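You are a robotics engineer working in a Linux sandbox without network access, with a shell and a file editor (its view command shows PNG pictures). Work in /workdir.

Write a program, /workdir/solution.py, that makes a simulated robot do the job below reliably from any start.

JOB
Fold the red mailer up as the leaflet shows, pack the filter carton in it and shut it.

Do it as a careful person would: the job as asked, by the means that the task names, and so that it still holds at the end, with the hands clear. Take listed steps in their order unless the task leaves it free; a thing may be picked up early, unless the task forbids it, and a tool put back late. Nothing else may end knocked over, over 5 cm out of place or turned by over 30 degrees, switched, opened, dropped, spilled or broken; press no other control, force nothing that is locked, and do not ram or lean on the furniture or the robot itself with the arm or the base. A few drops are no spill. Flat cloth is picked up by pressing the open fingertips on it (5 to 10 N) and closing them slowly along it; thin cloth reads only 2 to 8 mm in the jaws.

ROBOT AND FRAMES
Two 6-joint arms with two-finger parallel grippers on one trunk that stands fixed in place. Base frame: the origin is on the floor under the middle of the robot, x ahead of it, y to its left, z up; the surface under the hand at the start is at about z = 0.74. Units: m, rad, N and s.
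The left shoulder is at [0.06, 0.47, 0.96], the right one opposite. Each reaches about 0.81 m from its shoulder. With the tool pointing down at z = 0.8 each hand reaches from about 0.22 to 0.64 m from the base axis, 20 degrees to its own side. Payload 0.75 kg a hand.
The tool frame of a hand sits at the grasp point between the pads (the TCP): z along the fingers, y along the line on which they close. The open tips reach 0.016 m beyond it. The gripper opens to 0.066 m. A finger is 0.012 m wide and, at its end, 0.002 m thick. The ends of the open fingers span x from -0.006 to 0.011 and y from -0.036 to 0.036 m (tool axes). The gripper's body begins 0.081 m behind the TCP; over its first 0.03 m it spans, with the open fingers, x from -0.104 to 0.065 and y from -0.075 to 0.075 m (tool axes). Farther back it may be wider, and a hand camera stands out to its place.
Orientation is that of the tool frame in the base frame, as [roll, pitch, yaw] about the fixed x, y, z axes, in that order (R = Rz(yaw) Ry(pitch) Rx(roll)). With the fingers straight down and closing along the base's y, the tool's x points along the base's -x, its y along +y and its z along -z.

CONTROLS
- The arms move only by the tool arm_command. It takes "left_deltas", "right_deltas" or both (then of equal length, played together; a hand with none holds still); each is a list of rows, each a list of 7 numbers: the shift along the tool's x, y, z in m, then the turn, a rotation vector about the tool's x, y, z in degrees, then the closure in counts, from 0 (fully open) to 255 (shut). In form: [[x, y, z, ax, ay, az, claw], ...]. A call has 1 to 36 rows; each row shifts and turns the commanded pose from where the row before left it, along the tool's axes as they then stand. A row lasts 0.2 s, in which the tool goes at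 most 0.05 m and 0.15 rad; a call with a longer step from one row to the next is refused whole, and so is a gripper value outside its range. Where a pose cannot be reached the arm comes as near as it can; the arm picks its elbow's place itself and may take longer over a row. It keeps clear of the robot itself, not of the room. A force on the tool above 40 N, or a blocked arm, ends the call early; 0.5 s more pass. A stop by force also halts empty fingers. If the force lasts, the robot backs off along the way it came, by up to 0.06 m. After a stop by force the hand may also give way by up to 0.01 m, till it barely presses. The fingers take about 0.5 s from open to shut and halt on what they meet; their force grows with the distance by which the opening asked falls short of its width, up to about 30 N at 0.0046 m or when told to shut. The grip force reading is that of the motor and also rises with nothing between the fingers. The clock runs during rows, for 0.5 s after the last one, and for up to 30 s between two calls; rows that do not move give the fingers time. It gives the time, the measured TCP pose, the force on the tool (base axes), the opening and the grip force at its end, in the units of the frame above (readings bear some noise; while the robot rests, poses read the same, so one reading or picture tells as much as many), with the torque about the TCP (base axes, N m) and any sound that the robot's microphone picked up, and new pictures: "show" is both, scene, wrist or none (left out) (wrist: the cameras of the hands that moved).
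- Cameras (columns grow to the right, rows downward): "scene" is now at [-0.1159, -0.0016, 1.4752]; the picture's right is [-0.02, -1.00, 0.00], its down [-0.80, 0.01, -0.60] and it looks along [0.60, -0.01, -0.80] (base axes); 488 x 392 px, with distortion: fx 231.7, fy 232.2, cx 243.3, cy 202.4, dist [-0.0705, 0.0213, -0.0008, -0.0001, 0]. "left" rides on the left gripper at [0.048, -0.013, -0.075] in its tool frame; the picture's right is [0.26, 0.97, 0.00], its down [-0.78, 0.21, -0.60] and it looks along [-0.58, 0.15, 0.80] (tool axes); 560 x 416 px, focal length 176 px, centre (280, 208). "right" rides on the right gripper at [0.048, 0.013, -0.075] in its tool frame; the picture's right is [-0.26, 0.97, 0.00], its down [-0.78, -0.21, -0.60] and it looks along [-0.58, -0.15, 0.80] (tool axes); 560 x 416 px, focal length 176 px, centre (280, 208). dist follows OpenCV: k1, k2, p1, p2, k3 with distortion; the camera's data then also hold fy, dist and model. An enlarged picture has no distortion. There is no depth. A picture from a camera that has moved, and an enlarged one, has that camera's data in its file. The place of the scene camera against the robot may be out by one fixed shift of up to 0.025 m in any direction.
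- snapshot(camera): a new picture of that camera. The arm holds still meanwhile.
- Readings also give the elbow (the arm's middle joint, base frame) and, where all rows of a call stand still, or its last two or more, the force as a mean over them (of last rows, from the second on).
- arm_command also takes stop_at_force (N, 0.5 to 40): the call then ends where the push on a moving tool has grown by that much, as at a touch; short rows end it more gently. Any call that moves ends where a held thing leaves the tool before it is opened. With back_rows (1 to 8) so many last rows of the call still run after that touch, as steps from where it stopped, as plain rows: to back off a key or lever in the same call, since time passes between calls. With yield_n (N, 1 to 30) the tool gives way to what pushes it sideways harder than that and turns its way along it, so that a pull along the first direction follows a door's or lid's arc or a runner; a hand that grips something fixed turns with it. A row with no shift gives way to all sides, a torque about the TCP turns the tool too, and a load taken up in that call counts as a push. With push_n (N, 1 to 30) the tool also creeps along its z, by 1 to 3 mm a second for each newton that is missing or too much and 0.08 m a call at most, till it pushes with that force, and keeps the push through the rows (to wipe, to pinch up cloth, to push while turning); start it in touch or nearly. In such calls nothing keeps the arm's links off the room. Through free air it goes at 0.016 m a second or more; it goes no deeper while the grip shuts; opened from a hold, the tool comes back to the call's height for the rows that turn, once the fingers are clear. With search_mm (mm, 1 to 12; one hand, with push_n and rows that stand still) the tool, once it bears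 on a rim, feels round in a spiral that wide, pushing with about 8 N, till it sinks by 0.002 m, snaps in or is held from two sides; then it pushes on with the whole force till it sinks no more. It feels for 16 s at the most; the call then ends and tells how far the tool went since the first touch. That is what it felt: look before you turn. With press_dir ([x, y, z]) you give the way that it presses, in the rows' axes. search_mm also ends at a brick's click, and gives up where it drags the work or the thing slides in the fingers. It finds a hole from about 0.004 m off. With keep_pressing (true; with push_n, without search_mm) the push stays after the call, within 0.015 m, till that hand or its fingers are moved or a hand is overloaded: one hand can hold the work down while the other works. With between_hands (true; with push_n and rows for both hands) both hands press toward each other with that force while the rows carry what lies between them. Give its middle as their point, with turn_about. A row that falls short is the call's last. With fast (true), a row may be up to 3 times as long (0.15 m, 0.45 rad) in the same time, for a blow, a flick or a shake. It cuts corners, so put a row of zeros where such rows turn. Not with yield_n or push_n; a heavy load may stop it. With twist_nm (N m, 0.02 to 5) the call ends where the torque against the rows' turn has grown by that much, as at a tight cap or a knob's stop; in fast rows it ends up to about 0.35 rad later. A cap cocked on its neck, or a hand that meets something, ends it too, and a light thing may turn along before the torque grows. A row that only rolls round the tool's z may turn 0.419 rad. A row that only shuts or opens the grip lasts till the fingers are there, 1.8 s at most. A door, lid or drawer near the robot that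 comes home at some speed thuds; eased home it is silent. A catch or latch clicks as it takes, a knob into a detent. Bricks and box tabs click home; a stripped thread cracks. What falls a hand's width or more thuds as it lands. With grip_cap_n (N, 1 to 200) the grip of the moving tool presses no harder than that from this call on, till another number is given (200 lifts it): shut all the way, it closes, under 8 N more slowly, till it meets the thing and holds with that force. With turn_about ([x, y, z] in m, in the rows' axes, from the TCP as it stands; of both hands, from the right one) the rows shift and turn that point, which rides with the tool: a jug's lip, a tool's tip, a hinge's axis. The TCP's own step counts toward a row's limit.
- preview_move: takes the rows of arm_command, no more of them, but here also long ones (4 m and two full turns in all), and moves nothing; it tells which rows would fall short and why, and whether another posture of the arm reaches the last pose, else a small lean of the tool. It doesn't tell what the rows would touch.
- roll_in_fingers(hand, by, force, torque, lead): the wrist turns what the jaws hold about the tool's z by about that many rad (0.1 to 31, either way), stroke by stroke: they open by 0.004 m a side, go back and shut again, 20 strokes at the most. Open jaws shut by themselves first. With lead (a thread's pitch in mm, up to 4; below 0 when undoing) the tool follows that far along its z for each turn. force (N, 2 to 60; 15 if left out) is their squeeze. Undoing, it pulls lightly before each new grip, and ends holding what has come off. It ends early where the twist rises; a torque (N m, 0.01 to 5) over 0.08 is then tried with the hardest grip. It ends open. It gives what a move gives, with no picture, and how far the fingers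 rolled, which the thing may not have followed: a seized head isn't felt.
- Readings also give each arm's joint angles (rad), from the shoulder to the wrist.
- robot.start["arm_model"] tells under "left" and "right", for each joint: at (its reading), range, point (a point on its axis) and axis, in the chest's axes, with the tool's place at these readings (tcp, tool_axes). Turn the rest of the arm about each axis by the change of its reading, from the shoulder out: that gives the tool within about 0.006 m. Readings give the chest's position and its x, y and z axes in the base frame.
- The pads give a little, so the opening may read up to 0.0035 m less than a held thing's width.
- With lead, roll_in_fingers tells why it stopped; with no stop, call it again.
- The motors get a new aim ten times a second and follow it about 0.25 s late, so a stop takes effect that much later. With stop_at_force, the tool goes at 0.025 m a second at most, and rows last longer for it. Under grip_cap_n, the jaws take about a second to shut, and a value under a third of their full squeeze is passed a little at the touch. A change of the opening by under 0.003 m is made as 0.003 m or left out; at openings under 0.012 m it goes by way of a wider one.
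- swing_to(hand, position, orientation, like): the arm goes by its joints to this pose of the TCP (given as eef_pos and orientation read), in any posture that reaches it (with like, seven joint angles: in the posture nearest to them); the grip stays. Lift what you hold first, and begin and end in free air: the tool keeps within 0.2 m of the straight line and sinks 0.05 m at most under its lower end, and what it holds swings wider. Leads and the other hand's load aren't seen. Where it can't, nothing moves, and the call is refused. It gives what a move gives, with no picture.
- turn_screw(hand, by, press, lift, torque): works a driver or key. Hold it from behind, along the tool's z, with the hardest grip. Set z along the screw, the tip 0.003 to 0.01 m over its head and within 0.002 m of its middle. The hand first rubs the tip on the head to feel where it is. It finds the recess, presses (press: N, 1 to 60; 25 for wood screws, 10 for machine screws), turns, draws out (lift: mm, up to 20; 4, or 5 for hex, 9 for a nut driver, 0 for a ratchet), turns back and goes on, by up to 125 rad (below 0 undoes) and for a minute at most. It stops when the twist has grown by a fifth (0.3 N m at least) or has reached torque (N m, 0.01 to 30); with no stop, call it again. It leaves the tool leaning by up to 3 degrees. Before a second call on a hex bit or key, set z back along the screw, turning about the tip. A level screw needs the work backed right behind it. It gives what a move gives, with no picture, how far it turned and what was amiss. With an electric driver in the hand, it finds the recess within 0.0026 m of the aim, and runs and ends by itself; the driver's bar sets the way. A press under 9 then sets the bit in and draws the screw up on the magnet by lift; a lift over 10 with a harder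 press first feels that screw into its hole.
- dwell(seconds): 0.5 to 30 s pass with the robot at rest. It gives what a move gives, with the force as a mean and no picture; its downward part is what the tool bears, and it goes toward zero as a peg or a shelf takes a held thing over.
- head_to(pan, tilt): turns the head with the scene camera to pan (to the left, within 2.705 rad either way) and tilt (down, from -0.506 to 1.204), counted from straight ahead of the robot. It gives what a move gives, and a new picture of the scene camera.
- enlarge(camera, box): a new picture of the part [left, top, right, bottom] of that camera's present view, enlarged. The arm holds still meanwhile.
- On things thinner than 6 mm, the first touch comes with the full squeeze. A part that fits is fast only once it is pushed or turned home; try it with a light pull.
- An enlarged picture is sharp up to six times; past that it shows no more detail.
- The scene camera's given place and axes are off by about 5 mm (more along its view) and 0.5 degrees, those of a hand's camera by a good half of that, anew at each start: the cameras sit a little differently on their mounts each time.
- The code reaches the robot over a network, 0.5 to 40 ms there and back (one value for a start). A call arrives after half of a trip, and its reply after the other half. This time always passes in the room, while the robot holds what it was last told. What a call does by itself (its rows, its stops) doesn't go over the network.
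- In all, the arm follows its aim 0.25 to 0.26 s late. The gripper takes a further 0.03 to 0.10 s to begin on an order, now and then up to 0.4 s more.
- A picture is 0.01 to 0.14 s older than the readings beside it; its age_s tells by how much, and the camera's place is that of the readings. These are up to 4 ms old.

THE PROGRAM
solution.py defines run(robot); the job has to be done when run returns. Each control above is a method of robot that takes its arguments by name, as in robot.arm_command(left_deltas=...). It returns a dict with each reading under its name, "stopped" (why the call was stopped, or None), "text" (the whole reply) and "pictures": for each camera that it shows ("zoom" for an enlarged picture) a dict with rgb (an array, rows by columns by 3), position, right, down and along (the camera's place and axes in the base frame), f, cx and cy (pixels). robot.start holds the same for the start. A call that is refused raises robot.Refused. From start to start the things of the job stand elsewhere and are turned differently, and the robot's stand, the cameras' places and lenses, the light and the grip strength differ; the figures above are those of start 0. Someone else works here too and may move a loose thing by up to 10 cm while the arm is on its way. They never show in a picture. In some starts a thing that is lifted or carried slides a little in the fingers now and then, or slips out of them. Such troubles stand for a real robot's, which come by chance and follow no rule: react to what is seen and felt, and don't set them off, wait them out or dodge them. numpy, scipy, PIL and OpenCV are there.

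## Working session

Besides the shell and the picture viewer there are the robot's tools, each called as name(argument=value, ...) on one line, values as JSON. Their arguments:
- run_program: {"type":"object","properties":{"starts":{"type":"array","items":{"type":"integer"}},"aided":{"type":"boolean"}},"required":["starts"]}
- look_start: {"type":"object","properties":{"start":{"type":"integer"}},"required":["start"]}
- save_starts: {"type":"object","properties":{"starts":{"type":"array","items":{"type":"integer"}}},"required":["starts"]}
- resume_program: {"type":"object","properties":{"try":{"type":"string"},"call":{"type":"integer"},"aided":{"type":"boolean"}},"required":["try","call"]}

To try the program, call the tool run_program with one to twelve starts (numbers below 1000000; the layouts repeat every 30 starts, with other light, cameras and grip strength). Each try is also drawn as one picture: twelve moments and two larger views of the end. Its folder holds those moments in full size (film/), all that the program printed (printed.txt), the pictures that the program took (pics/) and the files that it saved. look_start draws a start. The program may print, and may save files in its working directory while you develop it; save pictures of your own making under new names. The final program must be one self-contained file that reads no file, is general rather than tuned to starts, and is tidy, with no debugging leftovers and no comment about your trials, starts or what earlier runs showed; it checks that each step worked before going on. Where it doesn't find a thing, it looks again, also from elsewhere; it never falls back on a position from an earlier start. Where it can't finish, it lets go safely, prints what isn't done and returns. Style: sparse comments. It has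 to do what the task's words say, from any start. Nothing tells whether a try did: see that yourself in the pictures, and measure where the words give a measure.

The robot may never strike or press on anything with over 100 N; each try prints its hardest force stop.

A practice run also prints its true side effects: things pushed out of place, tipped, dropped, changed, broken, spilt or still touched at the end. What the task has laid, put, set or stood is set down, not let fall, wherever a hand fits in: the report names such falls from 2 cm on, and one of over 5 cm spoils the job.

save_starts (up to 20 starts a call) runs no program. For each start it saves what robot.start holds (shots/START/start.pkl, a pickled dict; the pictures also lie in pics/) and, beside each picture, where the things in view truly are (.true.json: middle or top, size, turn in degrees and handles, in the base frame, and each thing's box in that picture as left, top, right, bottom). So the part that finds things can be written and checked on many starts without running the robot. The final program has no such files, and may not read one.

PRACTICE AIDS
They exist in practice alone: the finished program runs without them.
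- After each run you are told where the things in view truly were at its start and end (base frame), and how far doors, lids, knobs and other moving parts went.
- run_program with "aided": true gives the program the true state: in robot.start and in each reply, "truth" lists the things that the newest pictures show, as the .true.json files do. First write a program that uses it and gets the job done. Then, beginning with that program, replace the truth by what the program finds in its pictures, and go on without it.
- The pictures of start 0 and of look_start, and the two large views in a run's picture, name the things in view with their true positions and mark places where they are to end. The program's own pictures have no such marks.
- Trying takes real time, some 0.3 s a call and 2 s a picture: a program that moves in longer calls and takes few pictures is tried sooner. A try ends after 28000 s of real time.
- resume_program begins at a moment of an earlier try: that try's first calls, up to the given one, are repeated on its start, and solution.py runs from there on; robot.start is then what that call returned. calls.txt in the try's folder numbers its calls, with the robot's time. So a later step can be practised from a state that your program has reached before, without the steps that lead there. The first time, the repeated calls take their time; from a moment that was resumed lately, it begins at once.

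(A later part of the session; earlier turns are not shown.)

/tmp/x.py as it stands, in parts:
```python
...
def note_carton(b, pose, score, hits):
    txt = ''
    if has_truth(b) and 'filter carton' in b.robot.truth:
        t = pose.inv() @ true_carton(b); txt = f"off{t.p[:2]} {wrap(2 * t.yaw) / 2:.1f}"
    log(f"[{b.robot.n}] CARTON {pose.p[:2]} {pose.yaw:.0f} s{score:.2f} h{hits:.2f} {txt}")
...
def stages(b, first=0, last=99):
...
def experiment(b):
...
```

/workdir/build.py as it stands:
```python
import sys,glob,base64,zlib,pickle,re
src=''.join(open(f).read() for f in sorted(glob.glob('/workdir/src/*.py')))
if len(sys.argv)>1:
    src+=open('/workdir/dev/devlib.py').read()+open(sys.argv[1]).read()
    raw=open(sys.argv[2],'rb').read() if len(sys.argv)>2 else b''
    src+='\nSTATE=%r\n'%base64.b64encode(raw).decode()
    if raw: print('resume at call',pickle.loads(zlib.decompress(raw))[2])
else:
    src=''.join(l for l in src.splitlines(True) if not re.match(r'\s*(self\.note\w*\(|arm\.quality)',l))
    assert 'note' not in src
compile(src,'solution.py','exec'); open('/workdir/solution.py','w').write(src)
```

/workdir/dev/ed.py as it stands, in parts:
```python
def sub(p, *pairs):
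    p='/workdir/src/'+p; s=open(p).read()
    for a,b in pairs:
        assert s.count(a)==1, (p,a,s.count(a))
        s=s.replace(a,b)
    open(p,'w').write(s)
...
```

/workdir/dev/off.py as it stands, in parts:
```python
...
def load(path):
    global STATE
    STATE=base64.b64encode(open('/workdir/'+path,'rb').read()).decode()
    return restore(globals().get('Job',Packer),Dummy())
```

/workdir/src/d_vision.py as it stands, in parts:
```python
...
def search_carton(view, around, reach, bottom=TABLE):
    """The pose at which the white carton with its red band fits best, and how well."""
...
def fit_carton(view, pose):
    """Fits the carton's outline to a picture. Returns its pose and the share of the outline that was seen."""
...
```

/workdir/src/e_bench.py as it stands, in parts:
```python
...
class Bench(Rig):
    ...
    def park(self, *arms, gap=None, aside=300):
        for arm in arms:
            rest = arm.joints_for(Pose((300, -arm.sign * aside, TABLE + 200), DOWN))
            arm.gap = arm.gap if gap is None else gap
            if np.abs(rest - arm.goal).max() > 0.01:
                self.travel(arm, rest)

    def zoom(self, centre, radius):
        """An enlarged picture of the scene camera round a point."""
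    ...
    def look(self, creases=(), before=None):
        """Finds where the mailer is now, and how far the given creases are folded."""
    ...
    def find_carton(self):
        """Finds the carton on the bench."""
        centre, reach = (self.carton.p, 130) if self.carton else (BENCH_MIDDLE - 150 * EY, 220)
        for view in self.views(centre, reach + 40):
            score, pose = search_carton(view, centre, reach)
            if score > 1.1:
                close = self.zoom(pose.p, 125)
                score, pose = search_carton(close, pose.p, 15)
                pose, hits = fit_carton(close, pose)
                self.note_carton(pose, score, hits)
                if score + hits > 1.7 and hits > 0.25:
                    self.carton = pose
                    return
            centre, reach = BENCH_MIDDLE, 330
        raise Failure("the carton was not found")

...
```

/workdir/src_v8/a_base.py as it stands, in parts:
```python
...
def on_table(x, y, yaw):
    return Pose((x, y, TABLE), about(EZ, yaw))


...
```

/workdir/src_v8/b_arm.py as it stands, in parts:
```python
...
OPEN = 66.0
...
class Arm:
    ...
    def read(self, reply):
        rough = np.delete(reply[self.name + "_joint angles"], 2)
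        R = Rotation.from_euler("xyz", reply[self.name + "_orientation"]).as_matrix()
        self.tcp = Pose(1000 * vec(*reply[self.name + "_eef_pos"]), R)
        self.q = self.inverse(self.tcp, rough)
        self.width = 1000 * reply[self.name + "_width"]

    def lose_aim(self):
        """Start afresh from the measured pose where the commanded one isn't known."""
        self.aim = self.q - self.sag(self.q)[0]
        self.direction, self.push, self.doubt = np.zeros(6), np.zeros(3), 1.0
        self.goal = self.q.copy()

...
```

```bash
cd /workdir && for s in 120 117 134 131 111 123 132 122 125 128; do echo "--- $s"; sed -n '/^target/,$p' runs/083_start$s/log.txt | grep -E "target|CARTON|TRUE|drawn|stopped|STOPPED" | cut -c1-130 | head -9; done
python3 - <<'E'
from PIL import Image
import glob,re
ims=[]
for s in (120,117,134,131,111,123,132,122,125,128):
    fs=sorted(glob.glob(f'/workdir/runs/083_start{s}/pics/*_zoom.png'))
    # picture taken at the first search after the test begins
    ims.append(Image.open(fs[9]).convert('RGB').resize((390,313)))
m=Image.new('RGB',(390*5,313*2))
for k,i in enumerate(ims): m.paste(i,((k%5)*390,(k//5)*313))
m.save('/workdir/pics/m.png')
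E
```

```text
--- 120
target (502, -252) [ 555. -240.  740.]
[31] CARTON [ 502. -255.] -160 s0.00 h0.81 off[ 0.8 -0.2] -1.0
[34] drawn r [138.9 289.   28.5] err[-0.8 -0.5  0.5] rot[ 0.1  0.1 -0.2] F[ 4.1 -6.4  9.2] w0.0 | d[-0. -0.] 0 z1 t0 
[40] CARTON [ 555.6 -237.4] -164 s1.59 h0.76 off[0.6 0.2] -0.2
TRUE [ 555.1 -237.8  740. ] -165.0 0
[42] CARTON [ 555.8 -237.5] -164 s0.00 h0.77 off[0.7 0. ] -0.2
[45] drawn r [190.  249.   28.3] err[ 2.5 -2.7  0.3] rot[-0.3 -0.5  0.2] F[-5.   5.7  3.4] w0.0 | d[-0.1  0.2] -0 z1 t0 
[50] CARTON [ 500.  -275.8] -164 s1.92 h0.80 off[0.7 0.1] -0.8
TRUE [ 499.3 -276.1  740. ] -165.0 0
--- 117
target (535, -237) [ 585. -237.  740.]
[31] CARTON [ 537.1 -238.3] 6 s0.00 h0.68 off[-0.3 -1. ] 0.0
[34] drawn r [180.1 303.7  28.4] err[ 2.2 -0.1  0.4] rot[-0.2 -0.5 -0. ] F[ 2.7 -8.8  9.3] w0.0 | d[0. 0.] -0 z1 t0 
[40] CARTON [ 584.6 -237.3] 6 s1.73 h0.64 off[-0.8 -0.9] 0.1
TRUE [ 583.9 -238.3  740. ] 6.0 0
[42] CARTON [ 584.6 -237.6] 6 s0.00 h0.65 off[-0.8 -0.6] 0.0
[45] drawn r [224.2 225.4  28.4] err[ 1.7 -2.7  0.4] rot[-0.7 -0.3  0.5] F[-4.1  6.2  2.6] w0.0 | d[0.  0.6] 0 z1 t0 
[50] CARTON [ 500.7 -275.9] 7 s1.98 h0.74 off[ 0.1 -0.5] -1.3
TRUE [ 500.9 -276.3  740. ] 6.0 0
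--- 134
target (467, -255) [ 540. -230.  740.]
[31] CARTON [ 468.2 -256.3] 89 s0.00 h0.87 off[-1.   0.8] 0.6
[34] drawn r [165.3 236.2  28.6] err[ 1.3 -0.4  0.6] rot[-0.2  0.  -0.2] F[ 3.2 -6.6  7.4] w0.0 | d[ 0. -0.] -0 z1 t0 
[40] CARTON [ 540.3 -229. ] 90 s1.86 h0.83 off[-0.7  0.7] 0.2
TRUE [ 539.6 -229.7  740. ] 90.0 0
[42] CARTON [ 540.1 -229. ] 90 s0.00 h0.89 off[-0.7  0.6] 0.2
[45] drawn r [216.6 208.   28.2] err[ 3.1 -1.   0.2] rot[-0.3 -0.6  0.2] F[-4.9  5.4  3.1] w0.0 | d[-0.1  0.7] -0 z1 t0 
[50] CARTON [ 504.4 -275.5] 90 s1.97 h0.87 off[-1.   1.1] 0.0
TRUE [ 503.3 -276.5  740. ] 90.0 0
--- 131
target (472, -272) [ 578. -230.  740.]
[31] CARTON [ 474.1 -273.5] 81 s0.00 h0.79 off[-0.2  1. ] 0.8
[34] drawn r [199.8 240.   27.9] err[ 1.3 -0.8 -0.1] rot[-0.1  0.1 -0. ] F[ 3.6 -6.7  9.6] w0.0 | d[-0.  0.] 0 z1 t0 
[40] CARTON [ 578.  -229.2] 81 s1.80 h0.73 off[-0.2  0.6] -0.2
TRUE [ 577.4 -229.3  740. ] 81.0 0
[42] CARTON [ 578.  -229.2] 81 s0.00 h0.76 off[-0.2  0.6] -0.2
[45] drawn r [251.9 170.2  27.5] err[ 1.8 -2.8 -0.5] rot[-0.5 -0.1  0.1] F[-3.1  5.3  3.3] w0.0 | d[-0.1  0.6] -0 z1 t0 
[50] CARTON [ 502.5 -276.3] 81 s1.91 h0.81 off[0.4 0.5] -0.2
TRUE [ 502.1 -275.8  740. ] 81.0 0
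--- 111
target (445, -272) [ 625. -250.  740.]
[31] CARTON [ 443.6 -274.4] 26 s0.00 h0.73 off[0.1 0.5] -1.1
[34] drawn r [336.3 -54.6  28.8] err[ 1.8 -2.3  0.8] rot[-0.1 -0.3  0.1] F[-6.7 -5.9  9.7] w0.0 | d[-0.  0.] -0 z1 t0 
[40] CARTON [ 625.1 -249.6] 27 s1.48 h0.67 off[0.5 0.1] -0.7
TRUE [ 625.5 -249.3  740. ] 26.0 0
[42] CARTON [ 625.1 -249.8] 26 s0.00 h0.64 off[0.5 0.3] -0.6
[45] drawn r [ 228.7 -118.    28.5] err[-3.   0.9  0.5] rot[ 0.3  0.2 -0.3] F[5.5 4.6 2.9] w0.0 | d[ 0.  -0.2] 0 z1 t0 
[50] CARTON [ 502.9 -272.3] 26 s1.99 h0.69 off[ 0.6 -0.1] -0.4
TRUE [ 503.4 -272.1  740. ] 26.0 0
--- 123
target (397, -232) [ 640. -250.  740.]
[31] CARTON [ 398.5 -236.2] -70 s0.00 h0.68 off[-0.  -1.1] -0.1
[34] drawn r [137.1 368.8  29.6] err[-0.   2.2  1.6] rot[-0.  -0.2  0.1] F[ 4.6 -6.9 10.6] w0.0 | d[-0.  0.] -0 z1 t0 
[40] CARTON [ 640.9 -251.4] -71 s1.55 h0.59 off[1.3 0.1] 0.6
TRUE [ 641.4 -252.6  740. ] -70.0 0
[42] CARTON [ 640.9 -251.3] -71 s0.00 h0.57 off[1.4 0.1] 0.5
[45] drawn r [212.5 246.7  28.8] err[ 1.1 -4.3  0.8] rot[-0.5  0.   0.2] F[-4.8  4.9  2.3] w0.0 | d[-0.1 -0. ] -0 z1 t0 
[50] CARTON [ 501.3 -272.8] -70 s1.96 h0.60 off[ 1.1 -0.3] 0.2
TRUE [ 501.3 -273.9  740. ] -70.0 0
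--- 132
target (547, -305) [ 530. -372.  740.]
[31] CARTON [ 549.6 -306.6] 149 s0.00 h0.64 off[1.3 2.6] -1.7
[34] drawn r [277.6 174.5  28.1] err[ 3.2 -1.4  0.1] rot[-0.3 -0.4  0. ] F[-4.6  3.5  2.5] w0.0 | d[ 0. -0.] 0 z1 t0 
[40] CARTON [ 527.9 -374.4] 148 s1.25 h0.55 off[2.4 2.2] -0.7
TRUE [ 524.6 -375.1  740. ] 148.0 0
[50] CARTON [ 528.  -374.3] 148 s1.26 h0.56 off[2.4 2.4] -0.7
[52] CARTON [ 528.  -374.1] 148 s0.00 h0.65 off[2.4 2.6] -0.7
[64] CARTON [ 521.9 -275.5] -90 s2.07 h0.81 off[ 0.5 -2.5] -0.0
TRUE [ 519.3 -276.   740. ] -90.0 0
--- 122
target (445, -265) [ 520. -355.  740.]
[31] CARTON [ 445.  -266.2] 60 s0.00 h0.84 off[0.1 0. ] -0.3
[34] drawn r [ 244.4 -173.3   28.7] err[-0.2 -1.7  0.7] rot[-0.  -0.2 -0. ] F[-7.  -4.2 12.7] w0.0 | d[0. 0.] -0 z1 t0 
[40] CARTON [ 518.9 -355.9] 58 s1.37 h0.76 off[-0.3 -0.1] 0.4
TRUE [ 518.9 -356.2  740. ] 59.0 0
[50] CARTON [ 518.7 -355.7] 58 s1.34 h0.79 off[-0.3 -0.4] 0.4
[52] CARTON [ 518.4 -355.5] 59 s0.00 h0.99 off[-0.3 -0.8] 0.3
[64] CARTON [ 523.4 -276.4] 90 s2.07 h0.81 off[ 0.3 -0.7] 1.2
TRUE [ 524.  -276.2  740. ] 91.0 0
--- 125
target (415, -295) [ 430. -352.  740.]
[31] CARTON [ 412.9 -298.6] -128 s0.00 h0.55 off[-1.4 -0. ] 0.2
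[34] drawn r [342.5 -35.6  28.7] err[ 1.9 -1.7  0.7] rot[-0.  -0.3  0.1] F[-3.2  3.8  2.8] w0.0 | d[-0.  0.] -0 z1 t0 
[40] CARTON [ 427.8 -354. ] -127 s1.51 h0.50 off[-1.   0.3] -0.7
TRUE [ 428.6 -353.3  740. ] -129.0 0
[42] CARTON [ 428.2 -354. ] -128 s0.00 h0.53 off[-0.8 -0.1] -0.6
[54] CARTON [ 522.4 -275.3] -91 s2.12 h0.78 off[-1.5  1. ] 0.7
TRUE [ 523.4 -273.9  740. ] -91.0 0
--- 128
target (412, -230) [ 560. -332.  740.]
[31] CARTON [ 413.5 -230.9] 76 s0.00 h0.61 off[ 0.8 -0.2] 0.2
[34] drawn r [273.3 331.8  28.3] err[3.  0.8 0.3] rot[ 0.2 -0.3  0.2] F[ 3.3 -7.5 10.6] w0.0 | d[ 0. -0.] -0 z1 t0 
[40] CARTON [ 559.6 -334.9] 74 s1.11 h0.72 off[ 0.9 -2.7] 0.5
TRUE [ 562.4 -334.8  740. ] 75.0 0
[42] CARTON [ 560.6 -335. ] 75 s0.00 h0.80 off[ 0.6 -1.7] 0.0
[45] drawn r [233.6 254.9  28.6] err[-2.4 -4.3  0.6] rot[-0.5  0.1  0.1] F[3.2 0.  1.8] w0.0 | d[-0.  -0.3] -0 z1 t0 
[50] CARTON [ 503.2 -269.5] 76 s1.81 h0.70 off[ 0.3 -1.5] 0.6
TRUE [ 504.7 -269.6  740. ] 77.0 0
```

View /workdir/pics/m.png

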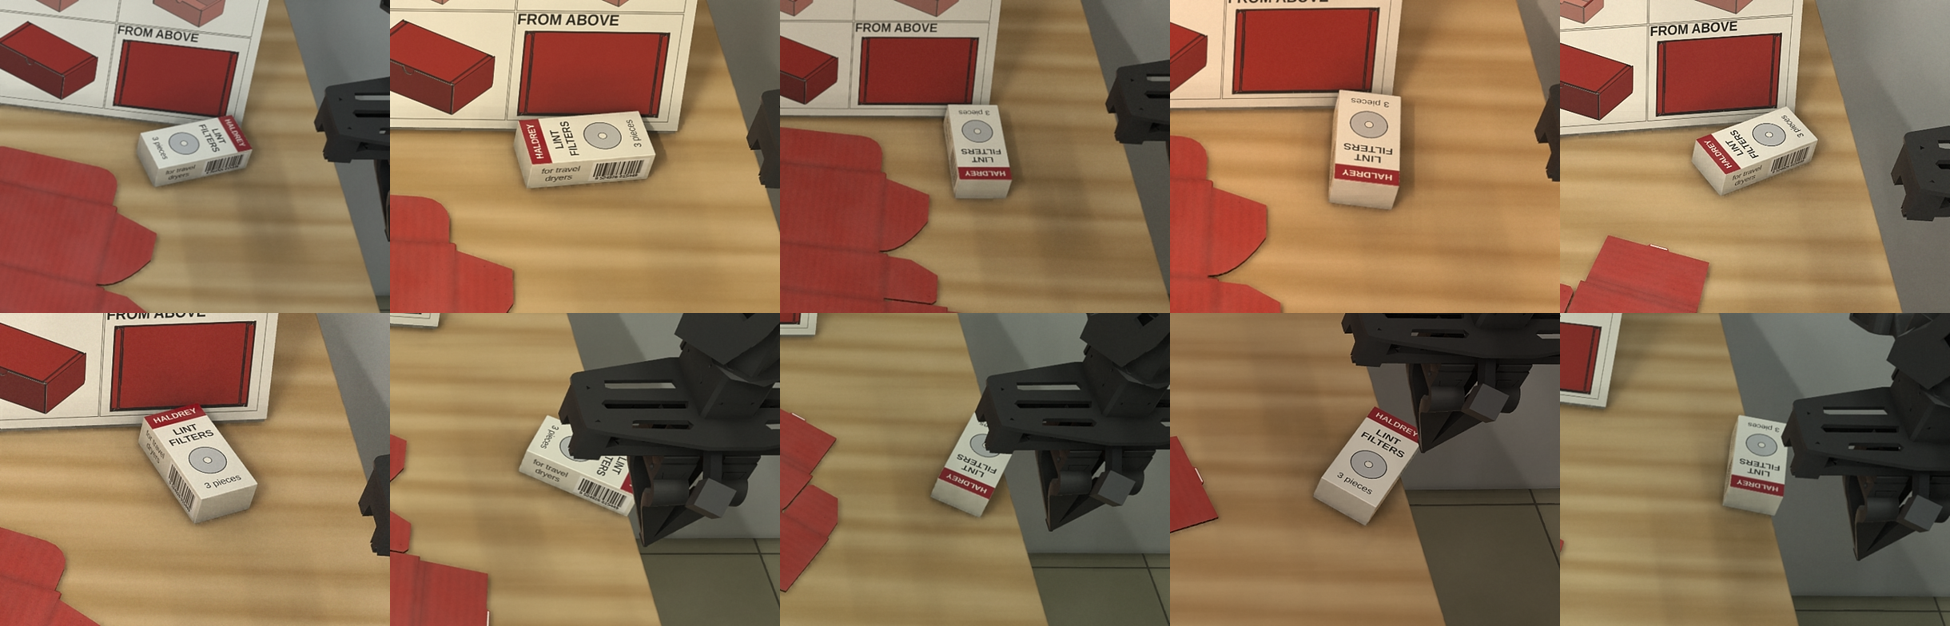

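```bash
cd /workdir && python3 - <<'E'
exec(open('/workdir/dev/ed.py').read())
sub('e_bench.py',
("""            score, pose = search_carton(view, centre, reach)
            if score > 1.1:
                close = self.zoom(pose.p, 125)
                score, pose = search_carton(close, pose.p, 15)
                pose, hits = fit_carton(close, pose)
                self.note_carton(pose, score, hits)
                if score + hits > 1.7 and hits > 0.25:
                    self.carton = pose
                    return
""","""            _, pose = search_carton(view, centre, reach)
            close = self.zoom(pose.p, 125)
            score, pose = search_carton(close, pose.p, 15)
            pose, hits = fit_carton(close, pose)
            self.note_carton(pose, score, hits)
            if score + hits > 1.7 and hits > 0.25:
                self.carton = pose
                return
"""))
E
python3 - <<'E'
exec(open('/workdir/dev/off.py').read())
b=load('runs/067_start70/ck_6.pkl')
open('/workdir/dev/x46.py','w').write(f'''def experiment(b):
    for arm in b.arms: arm.read(b.robot.start); arm.lose_aim(); arm.gap = OPEN
    b.angles = { {k:float(v) for k,v in b.angles.items()}!r}
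    b.loose = {b.loose!r}
    b.mailer = on_table(405, 13, -90); b.carton = on_table(549, -306, 150)
    b.park(*b.arms); b.look(["lid", "tuck"])
    stages(b, 7, 9)
''')
E
cat dev/x46.py; ./x.sh dev/x46.py runs/083_start132/ck_0.pkl
```

```text
def experiment(b):
    for arm in b.arms: arm.read(b.robot.start); arm.lose_aim(); arm.gap = OPEN
    b.angles = {'front': 89.80445033376766, 'back': 88.76417073864556, 'lid': 0.6671075553607596, 'tuck': 15.629073931575704, ('front ear', -1): 89.0, ('back ear', -1): 89.0, ('outer', -1): 90.00476502551068, ('top', -1): 82.0, ('inner', -1): 97.0, ('wing', -1): 7.170674462971491, ('front ear', 1): 89.0, ('back ear', 1): 89.0, ('outer', 1): 89.6932710333526, ('top', 1): 82.0, ('inner', 1): 97.0, ('wing', 1): 0.5052118793887905}
    b.loose = ['front', 'back', 'lid', 'tuck', ('outer', -1), ('wing', -1), ('outer', 1), ('wing', 1)]
    b.mailer = on_table(405, 13, -90); b.carton = on_table(549, -306, 150)
    b.park(*b.arms); b.look(["lid", "tuck"])
    stages(b, 7, 9)
resume at call 27
```

resume_program(try="082_start132", call=301, aided=true)

```text
start 132: the program ran to its end; ended at 967 s after 100 calls; force stops 0; side effects: none; picture: runs/084_start132/film.png
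truly, at the start (base frame, m): red mailer middle [0.387, -0.052, 0.741], turned -101.0 degrees; filter carton middle [0.524, -0.291, 0.754], turned 148.0 degrees; red mailer inside top [0.391, -0.053, 0.743], turned -101.0 degrees; red mailer left front ear middle [0.334, 0.069, 0.741], turned to -0.0 degrees (shut 90.0, open 0.0); red mailer left outer wall middle [0.41, 0.061, 0.741], turned to -0.0 degrees (shut 90.0, open 0.0); red mailer left wall top middle [0.416, 0.09, 0.741], turned to -0.0 degrees (shut 90.0, open 0.0); red mailer front wall middle [0.311, -0.036, 0.741], turned to 0.0 degrees (shut 90.0, open 0.0); red mailer left inner wall middle [0.422, 0.119, 0.741], turned to -0.0 degrees (shut 90.0, open 0.0); red mailer left back ear middle [0.484, 0.038, 0.741], turned to 0.0 degrees (shut 90.0, open 0.0); red mailer back wall middle [0.464, -0.067, 0.741], turned to -0.0 degrees (shut 90.0, open 0.0); red mailer right front ear middle [0.291, -0.142, 0.741], turned to -0.0 degrees (shut 90.0, open 0.0); red mailer right lid wing middle [0.52, -0.177, 0.741], turned to 0.0 degrees (shut 90.0, open 0.0); red mailer right inner wall middle [0.353, -0.222, 0.741], turned to 0.0 degrees (shut 90.0, open 0.0); red mailer right back ear middle [0.441, -0.172, 0.741], turned to 0.0 degrees (shut 90.0, open 0.0); red mailer left lid wing middle [0.558, 0.011, 0.741], turned to 0.0 degrees (shut 90.0, open 0.0); red mailer right outer wall middle [0.364, -0.164, 0.741], turned to -0.0 degrees (shut 90.0, open 0.0)
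truly, at the end (base frame, m): red mailer middle [0.368, 0.026, 0.741], turned -90.0 degrees; filter carton middle [0.376, 0.025, 0.757], turned 179.0 degrees; red mailer inside top [0.372, 0.026, 0.743], turned -90.0 degrees; red mailer left wall top middle [0.369, 0.111, 0.795], turned to 83.8 degrees (shut 90.0, open 0.0); red mailer left front ear middle [0.34, 0.111, 0.767], turned to 89.4 degrees (shut 90.0, open 0.0); red mailer left outer wall middle [0.369, 0.115, 0.768], turned to 89.5 degrees (shut 90.0, open 0.0); red mailer right wall top middle [0.368, -0.059, 0.795], turned to 82.8 degrees (shut 90.0, open 0.0); red mailer left inner wall middle [0.369, 0.107, 0.77], turned to 95.4 degrees (shut 90.0, open 0.0); red mailer left lid wing middle [0.37, 0.103, 0.773], turned to 91.1 degrees (shut 90.0, open 0.0); red mailer right front ear middle [0.338, -0.059, 0.767], turned to 89.4 degrees (shut 90.0, open 0.0); red mailer right outer wall middle [0.368, -0.062, 0.768], turned to 89.5 degrees (shut 90.0, open 0.0); red mailer left back ear middle [0.398, 0.111, 0.766], turned to 89.4 degrees (shut 90.0, open 0.0); red mailer right inner wall middle [0.368, -0.055, 0.77], turned to 96.4 degrees (shut 90.0, open 0.0); red mailer right lid wing middle [0.369, -0.051, 0.773], turned to 88.8 degrees (shut 90.0, open 0.0); hair towel middle [0.476, 0.476, 0.763], its own corners [[0.456, 0.467, 0.745], [0.582, 0.379, 0.748], [0.567, 0.56, 0.745], [0.365, 0.612, 0.745]], 33% lying open; red mailer right back ear middle [0.396, -0.059, 0.766], turned to 89.4 degrees (shut 90.0, open 0.0)
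truly, parts that move: red mailer left front ear turns from 90 (shut) to 0 (open) degrees: -0 at the start, -13.3 to 144.2 on the way, 89.4 at the end; red mailer left outer wall turns from 90 (shut) to 0 (open) degrees: -0 at the start, -1.7 to 90.4 on the way, 89.5 at the end; red mailer left wall top turns from 90 (shut) to 0 (open) degrees: -0 at the start, -0 to 96.1 on the way, 83.8 at the end; red mailer front wall turns from 90 (shut) to 0 (open) degrees: 0 at the start, 0 to 141 on the way, 89.3 at the end; red mailer left inner wall turns from 90 (shut) to 0 (open) degrees: -0 at the start, -0 to 107.7 on the way, 95.4 at the end; red mailer left back ear turns from 90 (shut) to 0 (open) degrees: 0 at the start, -17.6 to 149.1 on the way, 89.4 at the end; red mailer back wall turns from 90 (shut) to 0 (open) degrees: -0 at the start, -0 to 144.1 on the way, 91.2 at the end; red mailer right front ear turns from 90 (shut) to 0 (open) degrees: -0 at the start, -13.3 to 141.3 on the way, 89.4 at the end
stages done; robot s 966.8
```

```bash
cd /workdir && grep -E "CARTON|drawn|stopped|STOPPED|carton in" runs/084_start132/log.txt | cut -c1-120; python3 build.py && cp solution.py clean_v9.py && rm -rf src_v9 && cp -r src src_v9 && awk 'length>120' solution.py; python3 -m pyflakes solution.py 2>/dev/null; wc -l solution.py; grep -n "open(\|pickle\|truth" solution.py
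```

```text
[30] carton in the box 0.36 [ 42.7 -22.2   2.7] 78 []  | d[-0.4 -0.4] 0 z1 t0 Lfear=89 Lbear=89 Louter=90 Ltop=84 Linner
[31] carton in the box 0.35 [ 42.7 -22.2   2.7] 78 []  | d[-0.4 -0.4] 0 z1 t0 
[33] CARTON [ 643.4 -299.5] 153 s1.73 h0.62 off[-0.   2.8] -1.1
[35] CARTON [ 643.7 -300. ] 152 s0.00 h0.51 off[0.5 2.4] -0.3
[38] drawn r [285.3  98.8  28. ] err[-1.4 -2.5 -0. ] rot[-0.1  0.2  0.2] F[-0.3  5.9  4. ] w0.0 | d[-0.4 -0.4] 0 z1 t0 b
[42] carton in the box 0.35 [ 42.7 -22.2   2.7] 78 []  | d[-0.3 -0.4] 0 z1 t0 
[43] carton in the box 0.36 [ 45.1 -17.2   2.7] 78 []  | d[-0.3 -0.4] 0 z1 t0 
[45] CARTON [ 502.  -273.7] 152 s1.98 h0.84 off[0.9 1.8] -0.8
[47] CARTON [ 502.7 -274.3] 152 s0.00 h0.70 off[1.8 1.7] -0.1
[61] carton in the box 2.05 [-0.   7.5  2.7] -90 []  | d[-0.2 -0. ] -0 z1 t0 
1764 solution.py
```

run_program(starts=[144,145,146,147,148,149,150,151,152,153,154,155], aided=false)

```text
start 144: the program ran to its end; ended at 964 s after 397 calls; force stops 0; side effects: none; picture: runs/085_start144/film.png
truly, at the start (base frame, m): red mailer middle [0.358, 0.003, 0.741], turned -129.0 degrees; filter carton middle [0.398, -0.262, 0.754], turned -91.0 degrees; red mailer inside top [0.362, 0.001, 0.743], turned -129.0 degrees; red mailer front wall middle [0.298, 0.052, 0.741], turned to 0.0 degrees (shut 90.0, open 0.0); red mailer left front ear middle [0.365, 0.135, 0.741], turned to -0.0 degrees (shut 90.0, open 0.0); red mailer left outer wall middle [0.43, 0.093, 0.741], turned to -0.0 degrees (shut 90.0, open 0.0); red mailer left wall top middle [0.449, 0.117, 0.741], turned to -0.0 degrees (shut 90.0, open 0.0); red mailer left inner wall middle [0.467, 0.139, 0.741], turned to -0.0 degrees (shut 90.0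, open 0.0); red mailer back wall middle [0.42, -0.045, 0.741], turned to -0.0 degrees (shut 90.0, open 0.0); red mailer left back ear middle [0.485, 0.04, 0.741], turned to 0.0 degrees (shut 90.0, open 0.0); red mailer right front ear middle [0.232, -0.033, 0.741], turned to -0.0 degrees (shut 90.0, open 0.0); red mailer right outer wall middle [0.287, -0.086, 0.741], turned to -0.0 degrees (shut 90.0, open 0.0); red mailer right lid wing middle [0.42, -0.168, 0.741], turned to 0.0 degrees (shut 90.0, open 0.0); red mailer right back ear middle [0.352, -0.128, 0.741], turned to 0.0 degrees (shut 90.0, open 0.0); red mailer right wall top middle [0.268, -0.11, 0.741], turned to -0.0 degrees (shut 90.0, open 0.0); red mailer lid middle [0.479, -0.093, 0.741], turned to -0.0 degrees (shut 90.0, open 0.0)
truly, at the end (base frame, m): red mailer middle [0.386, 0.012, 0.741], turned -91.0 degrees; filter carton middle [0.395, 0.015, 0.757], turned 180.0 degrees; red mailer inside top [0.39, 0.012, 0.743], turned -91.0 degrees; red mailer left wall top middle [0.388, 0.097, 0.795], turned to 82.9 degrees (shut 90.0, open 0.0); red mailer right wall top middle [0.385, -0.073, 0.795], turned to 82.5 degrees (shut 90.0, open 0.0); red mailer left front ear middle [0.358, 0.098, 0.767], turned to 89.4 degrees (shut 90.0, open 0.0); red mailer left outer wall middle [0.388, 0.101, 0.768], turned to 89.5 degrees (shut 90.0, open 0.0); red mailer right front ear middle [0.355, -0.073, 0.767], turned to 89.4 degrees (shut 90.0, open 0.0); red mailer left inner wall middle [0.388, 0.093, 0.77], turned to 96.2 degrees (shut 90.0, open 0.0); red mailer left lid wing middle [0.388, 0.089, 0.773], turned to 88.8 degrees (shut 90.0, open 0.0); red mailer right outer wall middle [0.385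, -0.077, 0.768], turned to 89.5 degrees (shut 90.0, open 0.0); red mailer right inner wall middle [0.385, -0.069, 0.77], turned to 96.6 degrees (shut 90.0, open 0.0); red mailer right lid wing middle [0.386, -0.065, 0.773], turned to 89.0 degrees (shut 90.0, open 0.0); red mailer left back ear middle [0.416, 0.097, 0.766], turned to 89.4 degrees (shut 90.0, open 0.0); red mailer right back ear middle [0.414, -0.074, 0.766], turned to 89.4 degrees (shut 90.0, open 0.0); hair towel middle [0.426, 0.526, 0.763], its own corners [[0.406, 0.517, 0.745], [0.532, 0.429, 0.748], [0.517, 0.61, 0.745], [0.315, 0.662, 0.745]], 33% lying open
truly, parts that move: red mailer front wall turns from 90 (shut) to 0 (open) degrees: 0 at the start, 0 to 141 on the way, 89.3 at the end; red mailer left front ear turns from 90 (shut) to 0 (open) degrees: -0 at the start, -13.2 to 148.5 on the way, 89.4 at the end; red mailer left outer wall turns from 90 (shut) to 0 (open) degrees: -0 at the start, -0 to 90.4 on the way, 89.5 at the end; red mailer left wall top turns from 90 (shut) to 0 (open) degrees: -0 at the start, -0.1 to 96.2 on the way, 82.9 at the end; red mailer left inner wall turns from 90 (shut) to 0 (open) degrees: -0 at the start, -0 to 105.6 on the way, 96.2 at the end; red mailer back wall turns from 90 (shut) to 0 (open) degrees: -0 at the start, -0.1 to 145.5 on the way, 91.2 at the end; red mailer left back ear turns from 90 (shut) to 0 (open) degrees: 0 at the start, -21.5 to 148.2 on the way, 89.4 at the end; red mailer right front ear turns from 90 (shut) to 0 (open) degrees: -0 at the start, -13.2 to 139.8 on the way, 89.4 at the end
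The mailer is folded, packed and shut.

start 145: the program ran to its end; ended at 938 s after 378 calls; force stops 0; side effects: none; picture: runs/085_start145/film.png
truly, at the start (base frame, m): red mailer middle [0.428, -0.05, 0.741], turned 38.0 degrees; filter carton middle [0.335, -0.271, 0.754], turned 117.0 degrees; red mailer inside top [0.425, -0.047, 0.743], turned 38.0 degrees; red mailer left front ear middle [0.39, -0.177, 0.741], turned to -0.0 degrees (shut 90.0, open 0.0); red mailer left inner wall middle [0.291, -0.157, 0.741], turned to -0.0 degrees (shut 90.0, open 0.0); red mailer left wall top middle [0.313, -0.139, 0.741], turned to -0.0 degrees (shut 90.0, open 0.0); red mailer left outer wall middle [0.337, -0.121, 0.741], turned to -0.0 degrees (shut 90.0, open 0.0); red mailer front wall middle [0.475, -0.111, 0.741], turned to 0.0 degrees (shut 90.0, open 0.0); red mailer left lid wing middle [0.256, 0.013, 0.741], turned to 0.0 degrees (shut 90.0, open 0.0); red mailer lid middle [0.333, 0.072, 0.741], turned to -0.0 degrees (shut 90.0, open 0.0); red mailer left back ear middle [0.296, -0.056, 0.741], turned to 0.0 degrees (shut 90.0, open 0.0); red mailer back wall middle [0.38, 0.011, 0.741], turned to -0.0 degrees (shut 90.0, open 0.0); red mailer tuck flap middle [0.288, 0.129, 0.741], turned to -0.0 degrees (shut 90.0, open 0.0); red mailer right lid wing middle [0.408, 0.131, 0.741], turned to 0.0 degrees (shut 90.0, open 0.0); red mailer right back ear middle [0.465, 0.076, 0.741], turned to 0.0 degrees (shut 90.0, open 0.0); red mailer right front ear middle [0.559, -0.045, 0.741], turned to -0.0 degrees (shut 90.0, open 0.0)
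truly, at the end (base frame, m): red mailer middle [0.382, 0.01, 0.741], turned -89.0 degrees; filter carton middle [0.39, 0.011, 0.757], turned -179.0 degrees; red mailer inside top [0.386, 0.01, 0.743], turned -89.0 degrees; red mailer left wall top middle [0.381, 0.095, 0.795], turned to 82.8 degrees (shut 90.0, open 0.0); red mailer right wall top middle [0.383, -0.075, 0.795], turned to 84.1 degrees (shut 90.0, open 0.0); red mailer left front ear middle [0.352, 0.095, 0.767], turned to 89.4 degrees (shut 90.0, open 0.0); red mailer left outer wall middle [0.381, 0.098, 0.768], turned to 89.5 degrees (shut 90.0, open 0.0); red mailer left inner wall middle [0.381, 0.091, 0.77], turned to 96.4 degrees (shut 90.0, open 0.0); red mailer right front ear middle [0.354, -0.076, 0.767], turned to 89.4 degrees (shut 90.0, open 0.0); red mailer left lid wing middle [0.382, 0.087, 0.773], turned to 89.7 degrees (shut 90.0, open 0.0); red mailer right outer wall middle [0.383, -0.079, 0.768], turned to 89.5 degrees (shut 90.0, open 0.0); red mailer right inner wall middle [0.383, -0.071, 0.77], turned to 95.1 degrees (shut 90.0, open 0.0); red mailer left back ear middle [0.41, 0.095, 0.766], turned to 89.4 degrees (shut 90.0, open 0.0); red mailer right lid wing middle [0.384, -0.067, 0.773], turned to 90.5 degrees (shut 90.0, open 0.0); red mailer right back ear middle [0.412, -0.075, 0.766], turned to 89.4 degrees (shut 90.0, open 0.0); hair towel middle [0.426, 0.526, 0.763], its own corners [[0.406, 0.517, 0.745], [0.532, 0.429, 0.748], [0.517, 0.61, 0.745], [0.315, 0.662, 0.745]], 33% lying open
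truly, parts that move: red mailer left front ear turns from 90 (shut) to 0 (open) degrees: -0 at the start, -13.4 to 149.7 on the way, 89.4 at the end; red mailer left inner wall turns from 90 (shut) to 0 (open) degrees: -0 at the start, -0 to 112 on the way, 96.4 at the end; red mailer left wall top turns from 90 (shut) to 0 (open) degrees: -0 at the start, -0.1 to 96.7 on the way, 82.8 at the end; red mailer left outer wall turns from 90 (shut) to 0 (open) degrees: -0 at the start, -0 to 90.4 on the way, 89.5 at the end; red mailer front wall turns from 90 (shut) to 0 (open) degrees: 0 at the start, 0 to 141.1 on the way, 89.3 at the end; red mailer left lid wing turns from 90 (shut) to 0 (open) degrees: 0 at the start, 0 to 150.2 on the way, 89.7 at the end; red mailer lid turns from 90 (shut) to 0 (open) degrees: -0 at the start, -4.8 to 91.5 on the way, 91.5 at the end; red mailer left back ear turns from 90 (shut) to 0 (open) degrees: 0 at the start, -19.6 to 147.6 on the way, 89.4 at the end
The mailer is folded, packed and shut.

start 146: the program ran to its end; ended at 940 s after 373 calls; force stops 0; side effects: none; picture: runs/085_start146/film.png
truly, at the start (base frame, m): red mailer middle [0.325, -0.025, 0.741], turned -65.0 degrees; filter carton middle [0.275, -0.254, 0.754], turned 85.0 degrees; red mailer inside top [0.329, -0.024, 0.743], turned -65.0 degrees; red mailer back wall middle [0.396, 0.008, 0.741], turned to -0.0 degrees (shut 90.0, open 0.0); red mailer left back ear middle [0.35, 0.104, 0.741], turned to 0.0 degrees (shut 90.0, open 0.0); red mailer left outer wall middle [0.277, 0.079, 0.741], turned to -0.0 degrees (shut 90.0, open 0.0); red mailer lid middle [0.465, 0.04, 0.741], turned to -0.0 degrees (shut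 90.0, open 0.0); red mailer right inner wall middle [0.399, -0.183, 0.741], turned to -0.0 degrees (shut 90.0, open 0.0); red mailer left wall top middle [0.264, 0.106, 0.741], turned to -0.0 degrees (shut 90.0, open 0.0); red mailer left lid wing middle [0.425, 0.127, 0.741], turned to 0.0 degrees (shut 90.0, open 0.0); red mailer front wall middle [0.255, -0.058, 0.741], turned to 0.0 degrees (shut 90.0, open 0.0); red mailer left front ear middle [0.211, 0.039, 0.741], turned to -0.0 degrees (shut 90.0, open 0.0); red mailer right wall top middle [0.387, -0.157, 0.741], turned to -0.0 degrees (shut 90.0, open 0.0); red mailer right back ear middle [0.44, -0.09, 0.741], turned to 0.0 degrees (shut 90.0, open 0.0); red mailer left inner wall middle [0.252, 0.132, 0.741], turned to -0.0 degrees (shut 90.0, open 0.0); red mailer right outer wall middle [0.374, -0.13, 0.741], turned to -0.0 degrees (shut 90.0, open 0.0)
truly, at the end (base frame, m): red mailer middle [0.389, 0.011, 0.741], turned -90.0 degrees; filter carton middle [0.397, 0.01, 0.757], turned -2.0 degrees; red mailer inside top [0.393, 0.011, 0.743], turned -90.0 degrees; red mailer left wall top middle [0.389, 0.096, 0.795], turned to 83.7 degrees (shut 90.0, open 0.0); red mailer left front ear middle [0.36, 0.096, 0.767], turned to 89.4 degrees (shut 90.0, open 0.0); red mailer left outer wall middle [0.389, 0.099, 0.768], turned to 89.5 degrees (shut 90.0, open 0.0); red mailer left inner wall middle [0.389, 0.092, 0.77], turned to 95.5 degrees (shut 90.0, open 0.0); red mailer left lid wing middle [0.39, 0.088, 0.773], turned to 88.8 degrees (shut 90.0, open 0.0); red mailer right wall top middle [0.389, -0.075, 0.795], turned to 81.9 degrees (shut 90.0, open 0.0); hair towel middle [0.326, 0.526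, 0.763], its own corners [[0.306, 0.517, 0.745], [0.432, 0.429, 0.748], [0.417, 0.61, 0.745], [0.215, 0.662, 0.745]], 33% lying open; red mailer left back ear middle [0.418, 0.096, 0.766], turned to 89.4 degrees (shut 90.0, open 0.0); red mailer right front ear middle [0.359, -0.074, 0.767], turned to 89.4 degrees (shut 90.0, open 0.0); red mailer right outer wall middle [0.389, -0.078, 0.768], turned to 89.5 degrees (shut 90.0, open 0.0); red mailer right inner wall middle [0.389, -0.071, 0.77], turned to 97.3 degrees (shut 90.0, open 0.0); red mailer right lid wing middle [0.39, -0.067, 0.773], turned to 88.8 degrees (shut 90.0, open 0.0); red mailer right back ear middle [0.417, -0.075, 0.766], turned to 89.4 degrees (shut 90.0, open 0.0)
truly, parts that move: red mailer back wall turns from 90 (shut) to 0 (open) degrees: -0 at the start, -0 to 144.1 on the way, 91.2 at the end; red mailer left back ear turns from 90 (shut) to 0 (open) degrees: 0 at the start, -17.8 to 147.7 on the way, 89.4 at the end; red mailer left outer wall turns from 90 (shut) to 0 (open) degrees: -0 at the start, -0 to 90.4 on the way, 89.5 at the end; red mailer lid turns from 90 (shut) to 0 (open) degrees: -0 at the start, -4.8 to 91.5 on the way, 91.5 at the end; red mailer right inner wall turns from 90 (shut) to 0 (open) degrees: -0 at the start, -0 to 109.6 on the way, 97.3 at the end; red mailer left wall top turns from 90 (shut) to 0 (open) degrees: -0 at the start, -0.1 to 95 on the way, 83.7 at the end; red mailer left lid wing turns from 90 (shut) to 0 (open) degrees: 0 at the start, 0 to 149.1 on the way, 88.8 at the end; red mailer front wall turns from 90 (shut) to 0 (open) degrees: 0 at the start, 0 to 140.6 on the way, 89.3 at the end
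The mailer is folded, packed and shut.

start 147: the program ran to its end; ended at 993 s after 411 calls; force stops 0; side effects: none; picture: runs/085_start147/film.png
truly, at the start (base frame, m): red mailer middle [0.283, -0.037, 0.741], turned -95.0 degrees; filter carton middle [0.522, -0.243, 0.754], turned 6.0 degrees; red mailer inside top [0.287, -0.037, 0.743], turned -95.0 degrees; red mailer left back ear middle [0.369, 0.063, 0.741], turned to 0.0 degrees (shut 90.0, open 0.0); red mailer left wall top middle [0.297, 0.108, 0.741], turned to -0.0 degrees (shut 90.0, open 0.0); red mailer left outer wall middle [0.294, 0.078, 0.741], turned to -0.0 degrees (shut 90.0, open 0.0); red mailer left inner wall middle [0.299, 0.136, 0.741], turned to -0.0 degrees (shut 90.0, open 0.0); red mailer left lid wing middle [0.447, 0.045, 0.741], turned to 0.0 degrees (shut 90.0, open 0.0); red mailer left front ear middle [0.217, 0.077, 0.741], turned to -0.0 degrees (shut 90.0, open 0.0); red mailer back wall middle [0.361, -0.044, 0.741], turned to -0.0 degrees (shut 90.0, open 0.0); red mailer lid middle [0.437, -0.051, 0.741], turned to -0.0 degrees (shut 90.0, open 0.0); red mailer right lid wing middle [0.429, -0.146, 0.741], turned to 0.0 degrees (shut 90.0, open 0.0); red mailer front wall middle [0.206, -0.03, 0.741], turned to 0.0 degrees (shut 90.0, open 0.0); red mailer right back ear middle [0.35, -0.15, 0.741], turned to 0.0 degrees (shut 90.0, open 0.0); red mailer tuck flap middle [0.51, -0.057, 0.741], turned to -0.0 degrees (shut 90.0, open 0.0); red mailer right inner wall middle [0.268, -0.21, 0.741], turned to 0.0 degrees (shut 90.0, open 0.0)
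truly, at the end (base frame, m): red mailer middle [0.384, 0.006, 0.741], turned -85.0 degrees; filter carton middle [0.389, 0.011, 0.757], turned 4.0 degrees; red mailer inside top [0.388, 0.007, 0.743], turned -85.0 degrees; hair towel middle [0.376, 0.476, 0.763], its own corners [[0.356, 0.467, 0.745], [0.482, 0.379, 0.748], [0.467, 0.56, 0.745], [0.265, 0.612, 0.745]], 33% lying open; red mailer left wall top middle [0.377, 0.091, 0.795], turned to 83.6 degrees (shut 90.0, open 0.0); red mailer right wall top middle [0.391, -0.079, 0.795], turned to 84.3 degrees (shut 90.0, open 0.0); red mailer left front ear middle [0.348, 0.089, 0.767], turned to 89.4 degrees (shut 90.0, open 0.0); red mailer left outer wall middle [0.377, 0.095, 0.768], turned to 89.5 degrees (shut 90.0, open 0.0); red mailer right front ear middle [0.361, -0.081, 0.767], turned to 89.4 degrees (shut 90.0, open 0.0); red mailer left inner wall middle [0.377, 0.088, 0.77], turned to 95.6 degrees (shut 90.0, open 0.0); red mailer left lid wing middle [0.378, 0.084, 0.773], turned to 88.8 degrees (shut 90.0, open 0.0); red mailer right outer wall middle [0.391, -0.082, 0.768], turned to 89.5 degrees (shut 90.0, open 0.0); red mailer left back ear middle [0.406, 0.094, 0.766], turned to 89.4 degrees (shut 90.0, open 0.0); red mailer right inner wall middle [0.39, -0.075, 0.769], turned to 94.8 degrees (shut 90.0, open 0.0); red mailer right lid wing middle [0.391, -0.071, 0.773], turned to 89.2 degrees (shut 90.0, open 0.0); red mailer right back ear middle [0.419, -0.076, 0.766], turned to 89.4 degrees (shut 90.0, open 0.0)
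truly, parts that move: red mailer left back ear turns from 90 (shut) to 0 (open) degrees: 0 at the start, -17.9 to 147.7 on the way, 89.4 at the end; red mailer left wall top turns from 90 (shut) to 0 (open) degrees: -0 at the start, -0 to 96 on the way, 83.6 at the end; red mailer left outer wall turns from 90 (shut) to 0 (open) degrees: -0 at the start, -0 to 90.1 on the way, 89.5 at the end; red mailer left inner wall turns from 90 (shut) to 0 (open) degrees: -0 at the start, -0 to 108.4 on the way, 95.6 at the end; red mailer left lid wing turns from 90 (shut) to 0 (open) degrees: 0 at the start, 0 to 147.8 on the way, 88.8 at the end; red mailer left front ear turns from 90 (shut) to 0 (open) degrees: -0 at the start, -20.1 to 148.3 on the way, 89.4 at the end; red mailer back wall turns from 90 (shut) to 0 (open) degrees: -0 at the start, -0.1 to 144.2 on the way, 91.2 at the end; red mailer lid turns from 90 (shut) to 0 (open) degrees: -0 at the start, -4.9 to 91.5 on the way, 91.5 at the end
The mailer is folded, packed and shut.

start 148: the program ran to its end; ended at 987 s after 404 calls; force stops 0; side effects: none; picture: runs/085_start148/film.png
truly, at the start (base frame, m): red mailer middle [0.363, 0.016, 0.741], turned -129.0 degrees; filter carton middle [0.54, -0.276, 0.754], turned -123.0 degrees; red mailer inside top [0.366, 0.013, 0.743], turned -129.0 degrees; red mailer right lid wing middle [0.421, -0.157, 0.741], turned to 0.0 degrees (shut 90.0, open 0.0); red mailer front wall middle [0.303, 0.065, 0.741], turned to 0.0 degrees (shut 90.0, open 0.0); red mailer right back ear middle [0.354, -0.116, 0.741], turned to 0.0 degrees (shut 90.0, open 0.0); red mailer left front ear middle [0.372, 0.147, 0.741], turned to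 -0.0 degrees (shut 90.0, open 0.0); red mailer left outer wall middle [0.436, 0.105, 0.741], turned to -0.0 degrees (shut 90.0, open 0.0); red mailer lid middle [0.482, -0.082, 0.741], turned to -0.0 degrees (shut 90.0, open 0.0); red mailer tuck flap middle [0.538, -0.128, 0.741], turned to -0.0 degrees (shut 90.0, open 0.0); red mailer left wall top middle [0.455, 0.128, 0.741], turned to -0.0 degrees (shut 90.0, open 0.0); red mailer back wall middle [0.423, -0.034, 0.741], turned to -0.0 degrees (shut 90.0, open 0.0); red mailer right front ear middle [0.235, -0.018, 0.741], turned to -0.0 degrees (shut 90.0, open 0.0); red mailer left back ear middle [0.49, 0.05, 0.741], turned to 0.0 degrees (shut 90.0, open 0.0); red mailer left inner wall middle [0.473, 0.15, 0.741], turned to -0.0 degrees (shut 90.0, open 0.0); red mailer right outer wall middle [0.29, -0.073, 0.741], turned to -0.0 degrees (shut 90.0, open 0.0)
truly, at the end (base frame, m): red mailer middle [0.378, 0.001, 0.741], turned -92.0 degrees; filter carton middle [0.385, 0.002, 0.757], turned 178.0 degrees; red mailer inside top [0.382, 0.001, 0.743], turned -92.0 degrees; red mailer left wall top middle [0.381, 0.087, 0.795], turned to 83.3 degrees (shut 90.0, open 0.0); red mailer left front ear middle [0.351, 0.087, 0.767], turned to 89.4 degrees (shut 90.0, open 0.0); red mailer right wall top middle [0.375, -0.084, 0.795], turned to 83.7 degrees (shut 90.0, open 0.0); red mailer left outer wall middle [0.381, 0.09, 0.768], turned to 89.5 degrees (shut 90.0, open 0.0); red mailer left inner wall middle [0.38, 0.083, 0.77], turned to 95.9 degrees (shut 90.0, open 0.0); red mailer left lid wing middle [0.381, 0.079, 0.773], turned to 89.0 degrees (shut 90.0, open 0.0); red mailer right front ear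 middle [0.346, -0.083, 0.767], turned to 89.4 degrees (shut 90.0, open 0.0); red mailer right outer wall middle [0.375, -0.087, 0.768], turned to 89.5 degrees (shut 90.0, open 0.0); red mailer right inner wall middle [0.375, -0.08, 0.77], turned to 95.5 degrees (shut 90.0, open 0.0); red mailer right lid wing middle [0.376, -0.076, 0.773], turned to 89.6 degrees (shut 90.0, open 0.0); red mailer left back ear middle [0.409, 0.086, 0.766], turned to 89.4 degrees (shut 90.0, open 0.0); red mailer right back ear middle [0.404, -0.085, 0.766], turned to 89.4 degrees (shut 90.0, open 0.0); hair towel middle [0.426, 0.526, 0.763], its own corners [[0.406, 0.517, 0.745], [0.532, 0.429, 0.748], [0.517, 0.61, 0.745], [0.315, 0.662, 0.745]], 33% lying open
truly, parts that move: red mailer right lid wing turns from 90 (shut) to 0 (open) degrees: 0 at the start, -1.6 to 150.3 on the way, 89.6 at the end; red mailer front wall turns from 90 (shut) to 0 (open) degrees: 0 at the start, 0 to 141.3 on the way, 89.3 at the end; red mailer right back ear turns from 90 (shut) to 0 (open) degrees: 0 at the start, -18.6 to 142 on the way, 89.4 at the end; red mailer left front ear turns from 90 (shut) to 0 (open) degrees: -0 at the start, -13.9 to 146 on the way, 89.4 at the end; red mailer left outer wall turns from 90 (shut) to 0 (open) degrees: -0 at the start, -0.1 to 90.4 on the way, 89.5 at the end; red mailer lid turns from 90 (shut) to 0 (open) degrees: -0 at the start, -4.7 to 91.5 on the way, 91.5 at the end; red mailer tuck flap turns from 90 (shut) to 0 (open) degrees: -0 at the start, -0 to 121.9 on the way, 88 at the end; red mailer left wall top turns from 90 (shut) to 0 (open) degrees: -0 at the start, -0.1 to 95.7 on the way, 83.3 at the end
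The mailer is folded, packed and shut.

start 149: the program ran to its end; ended at 945 s after 380 calls; force stops 0; side effects: none; picture: runs/085_start149/film.png
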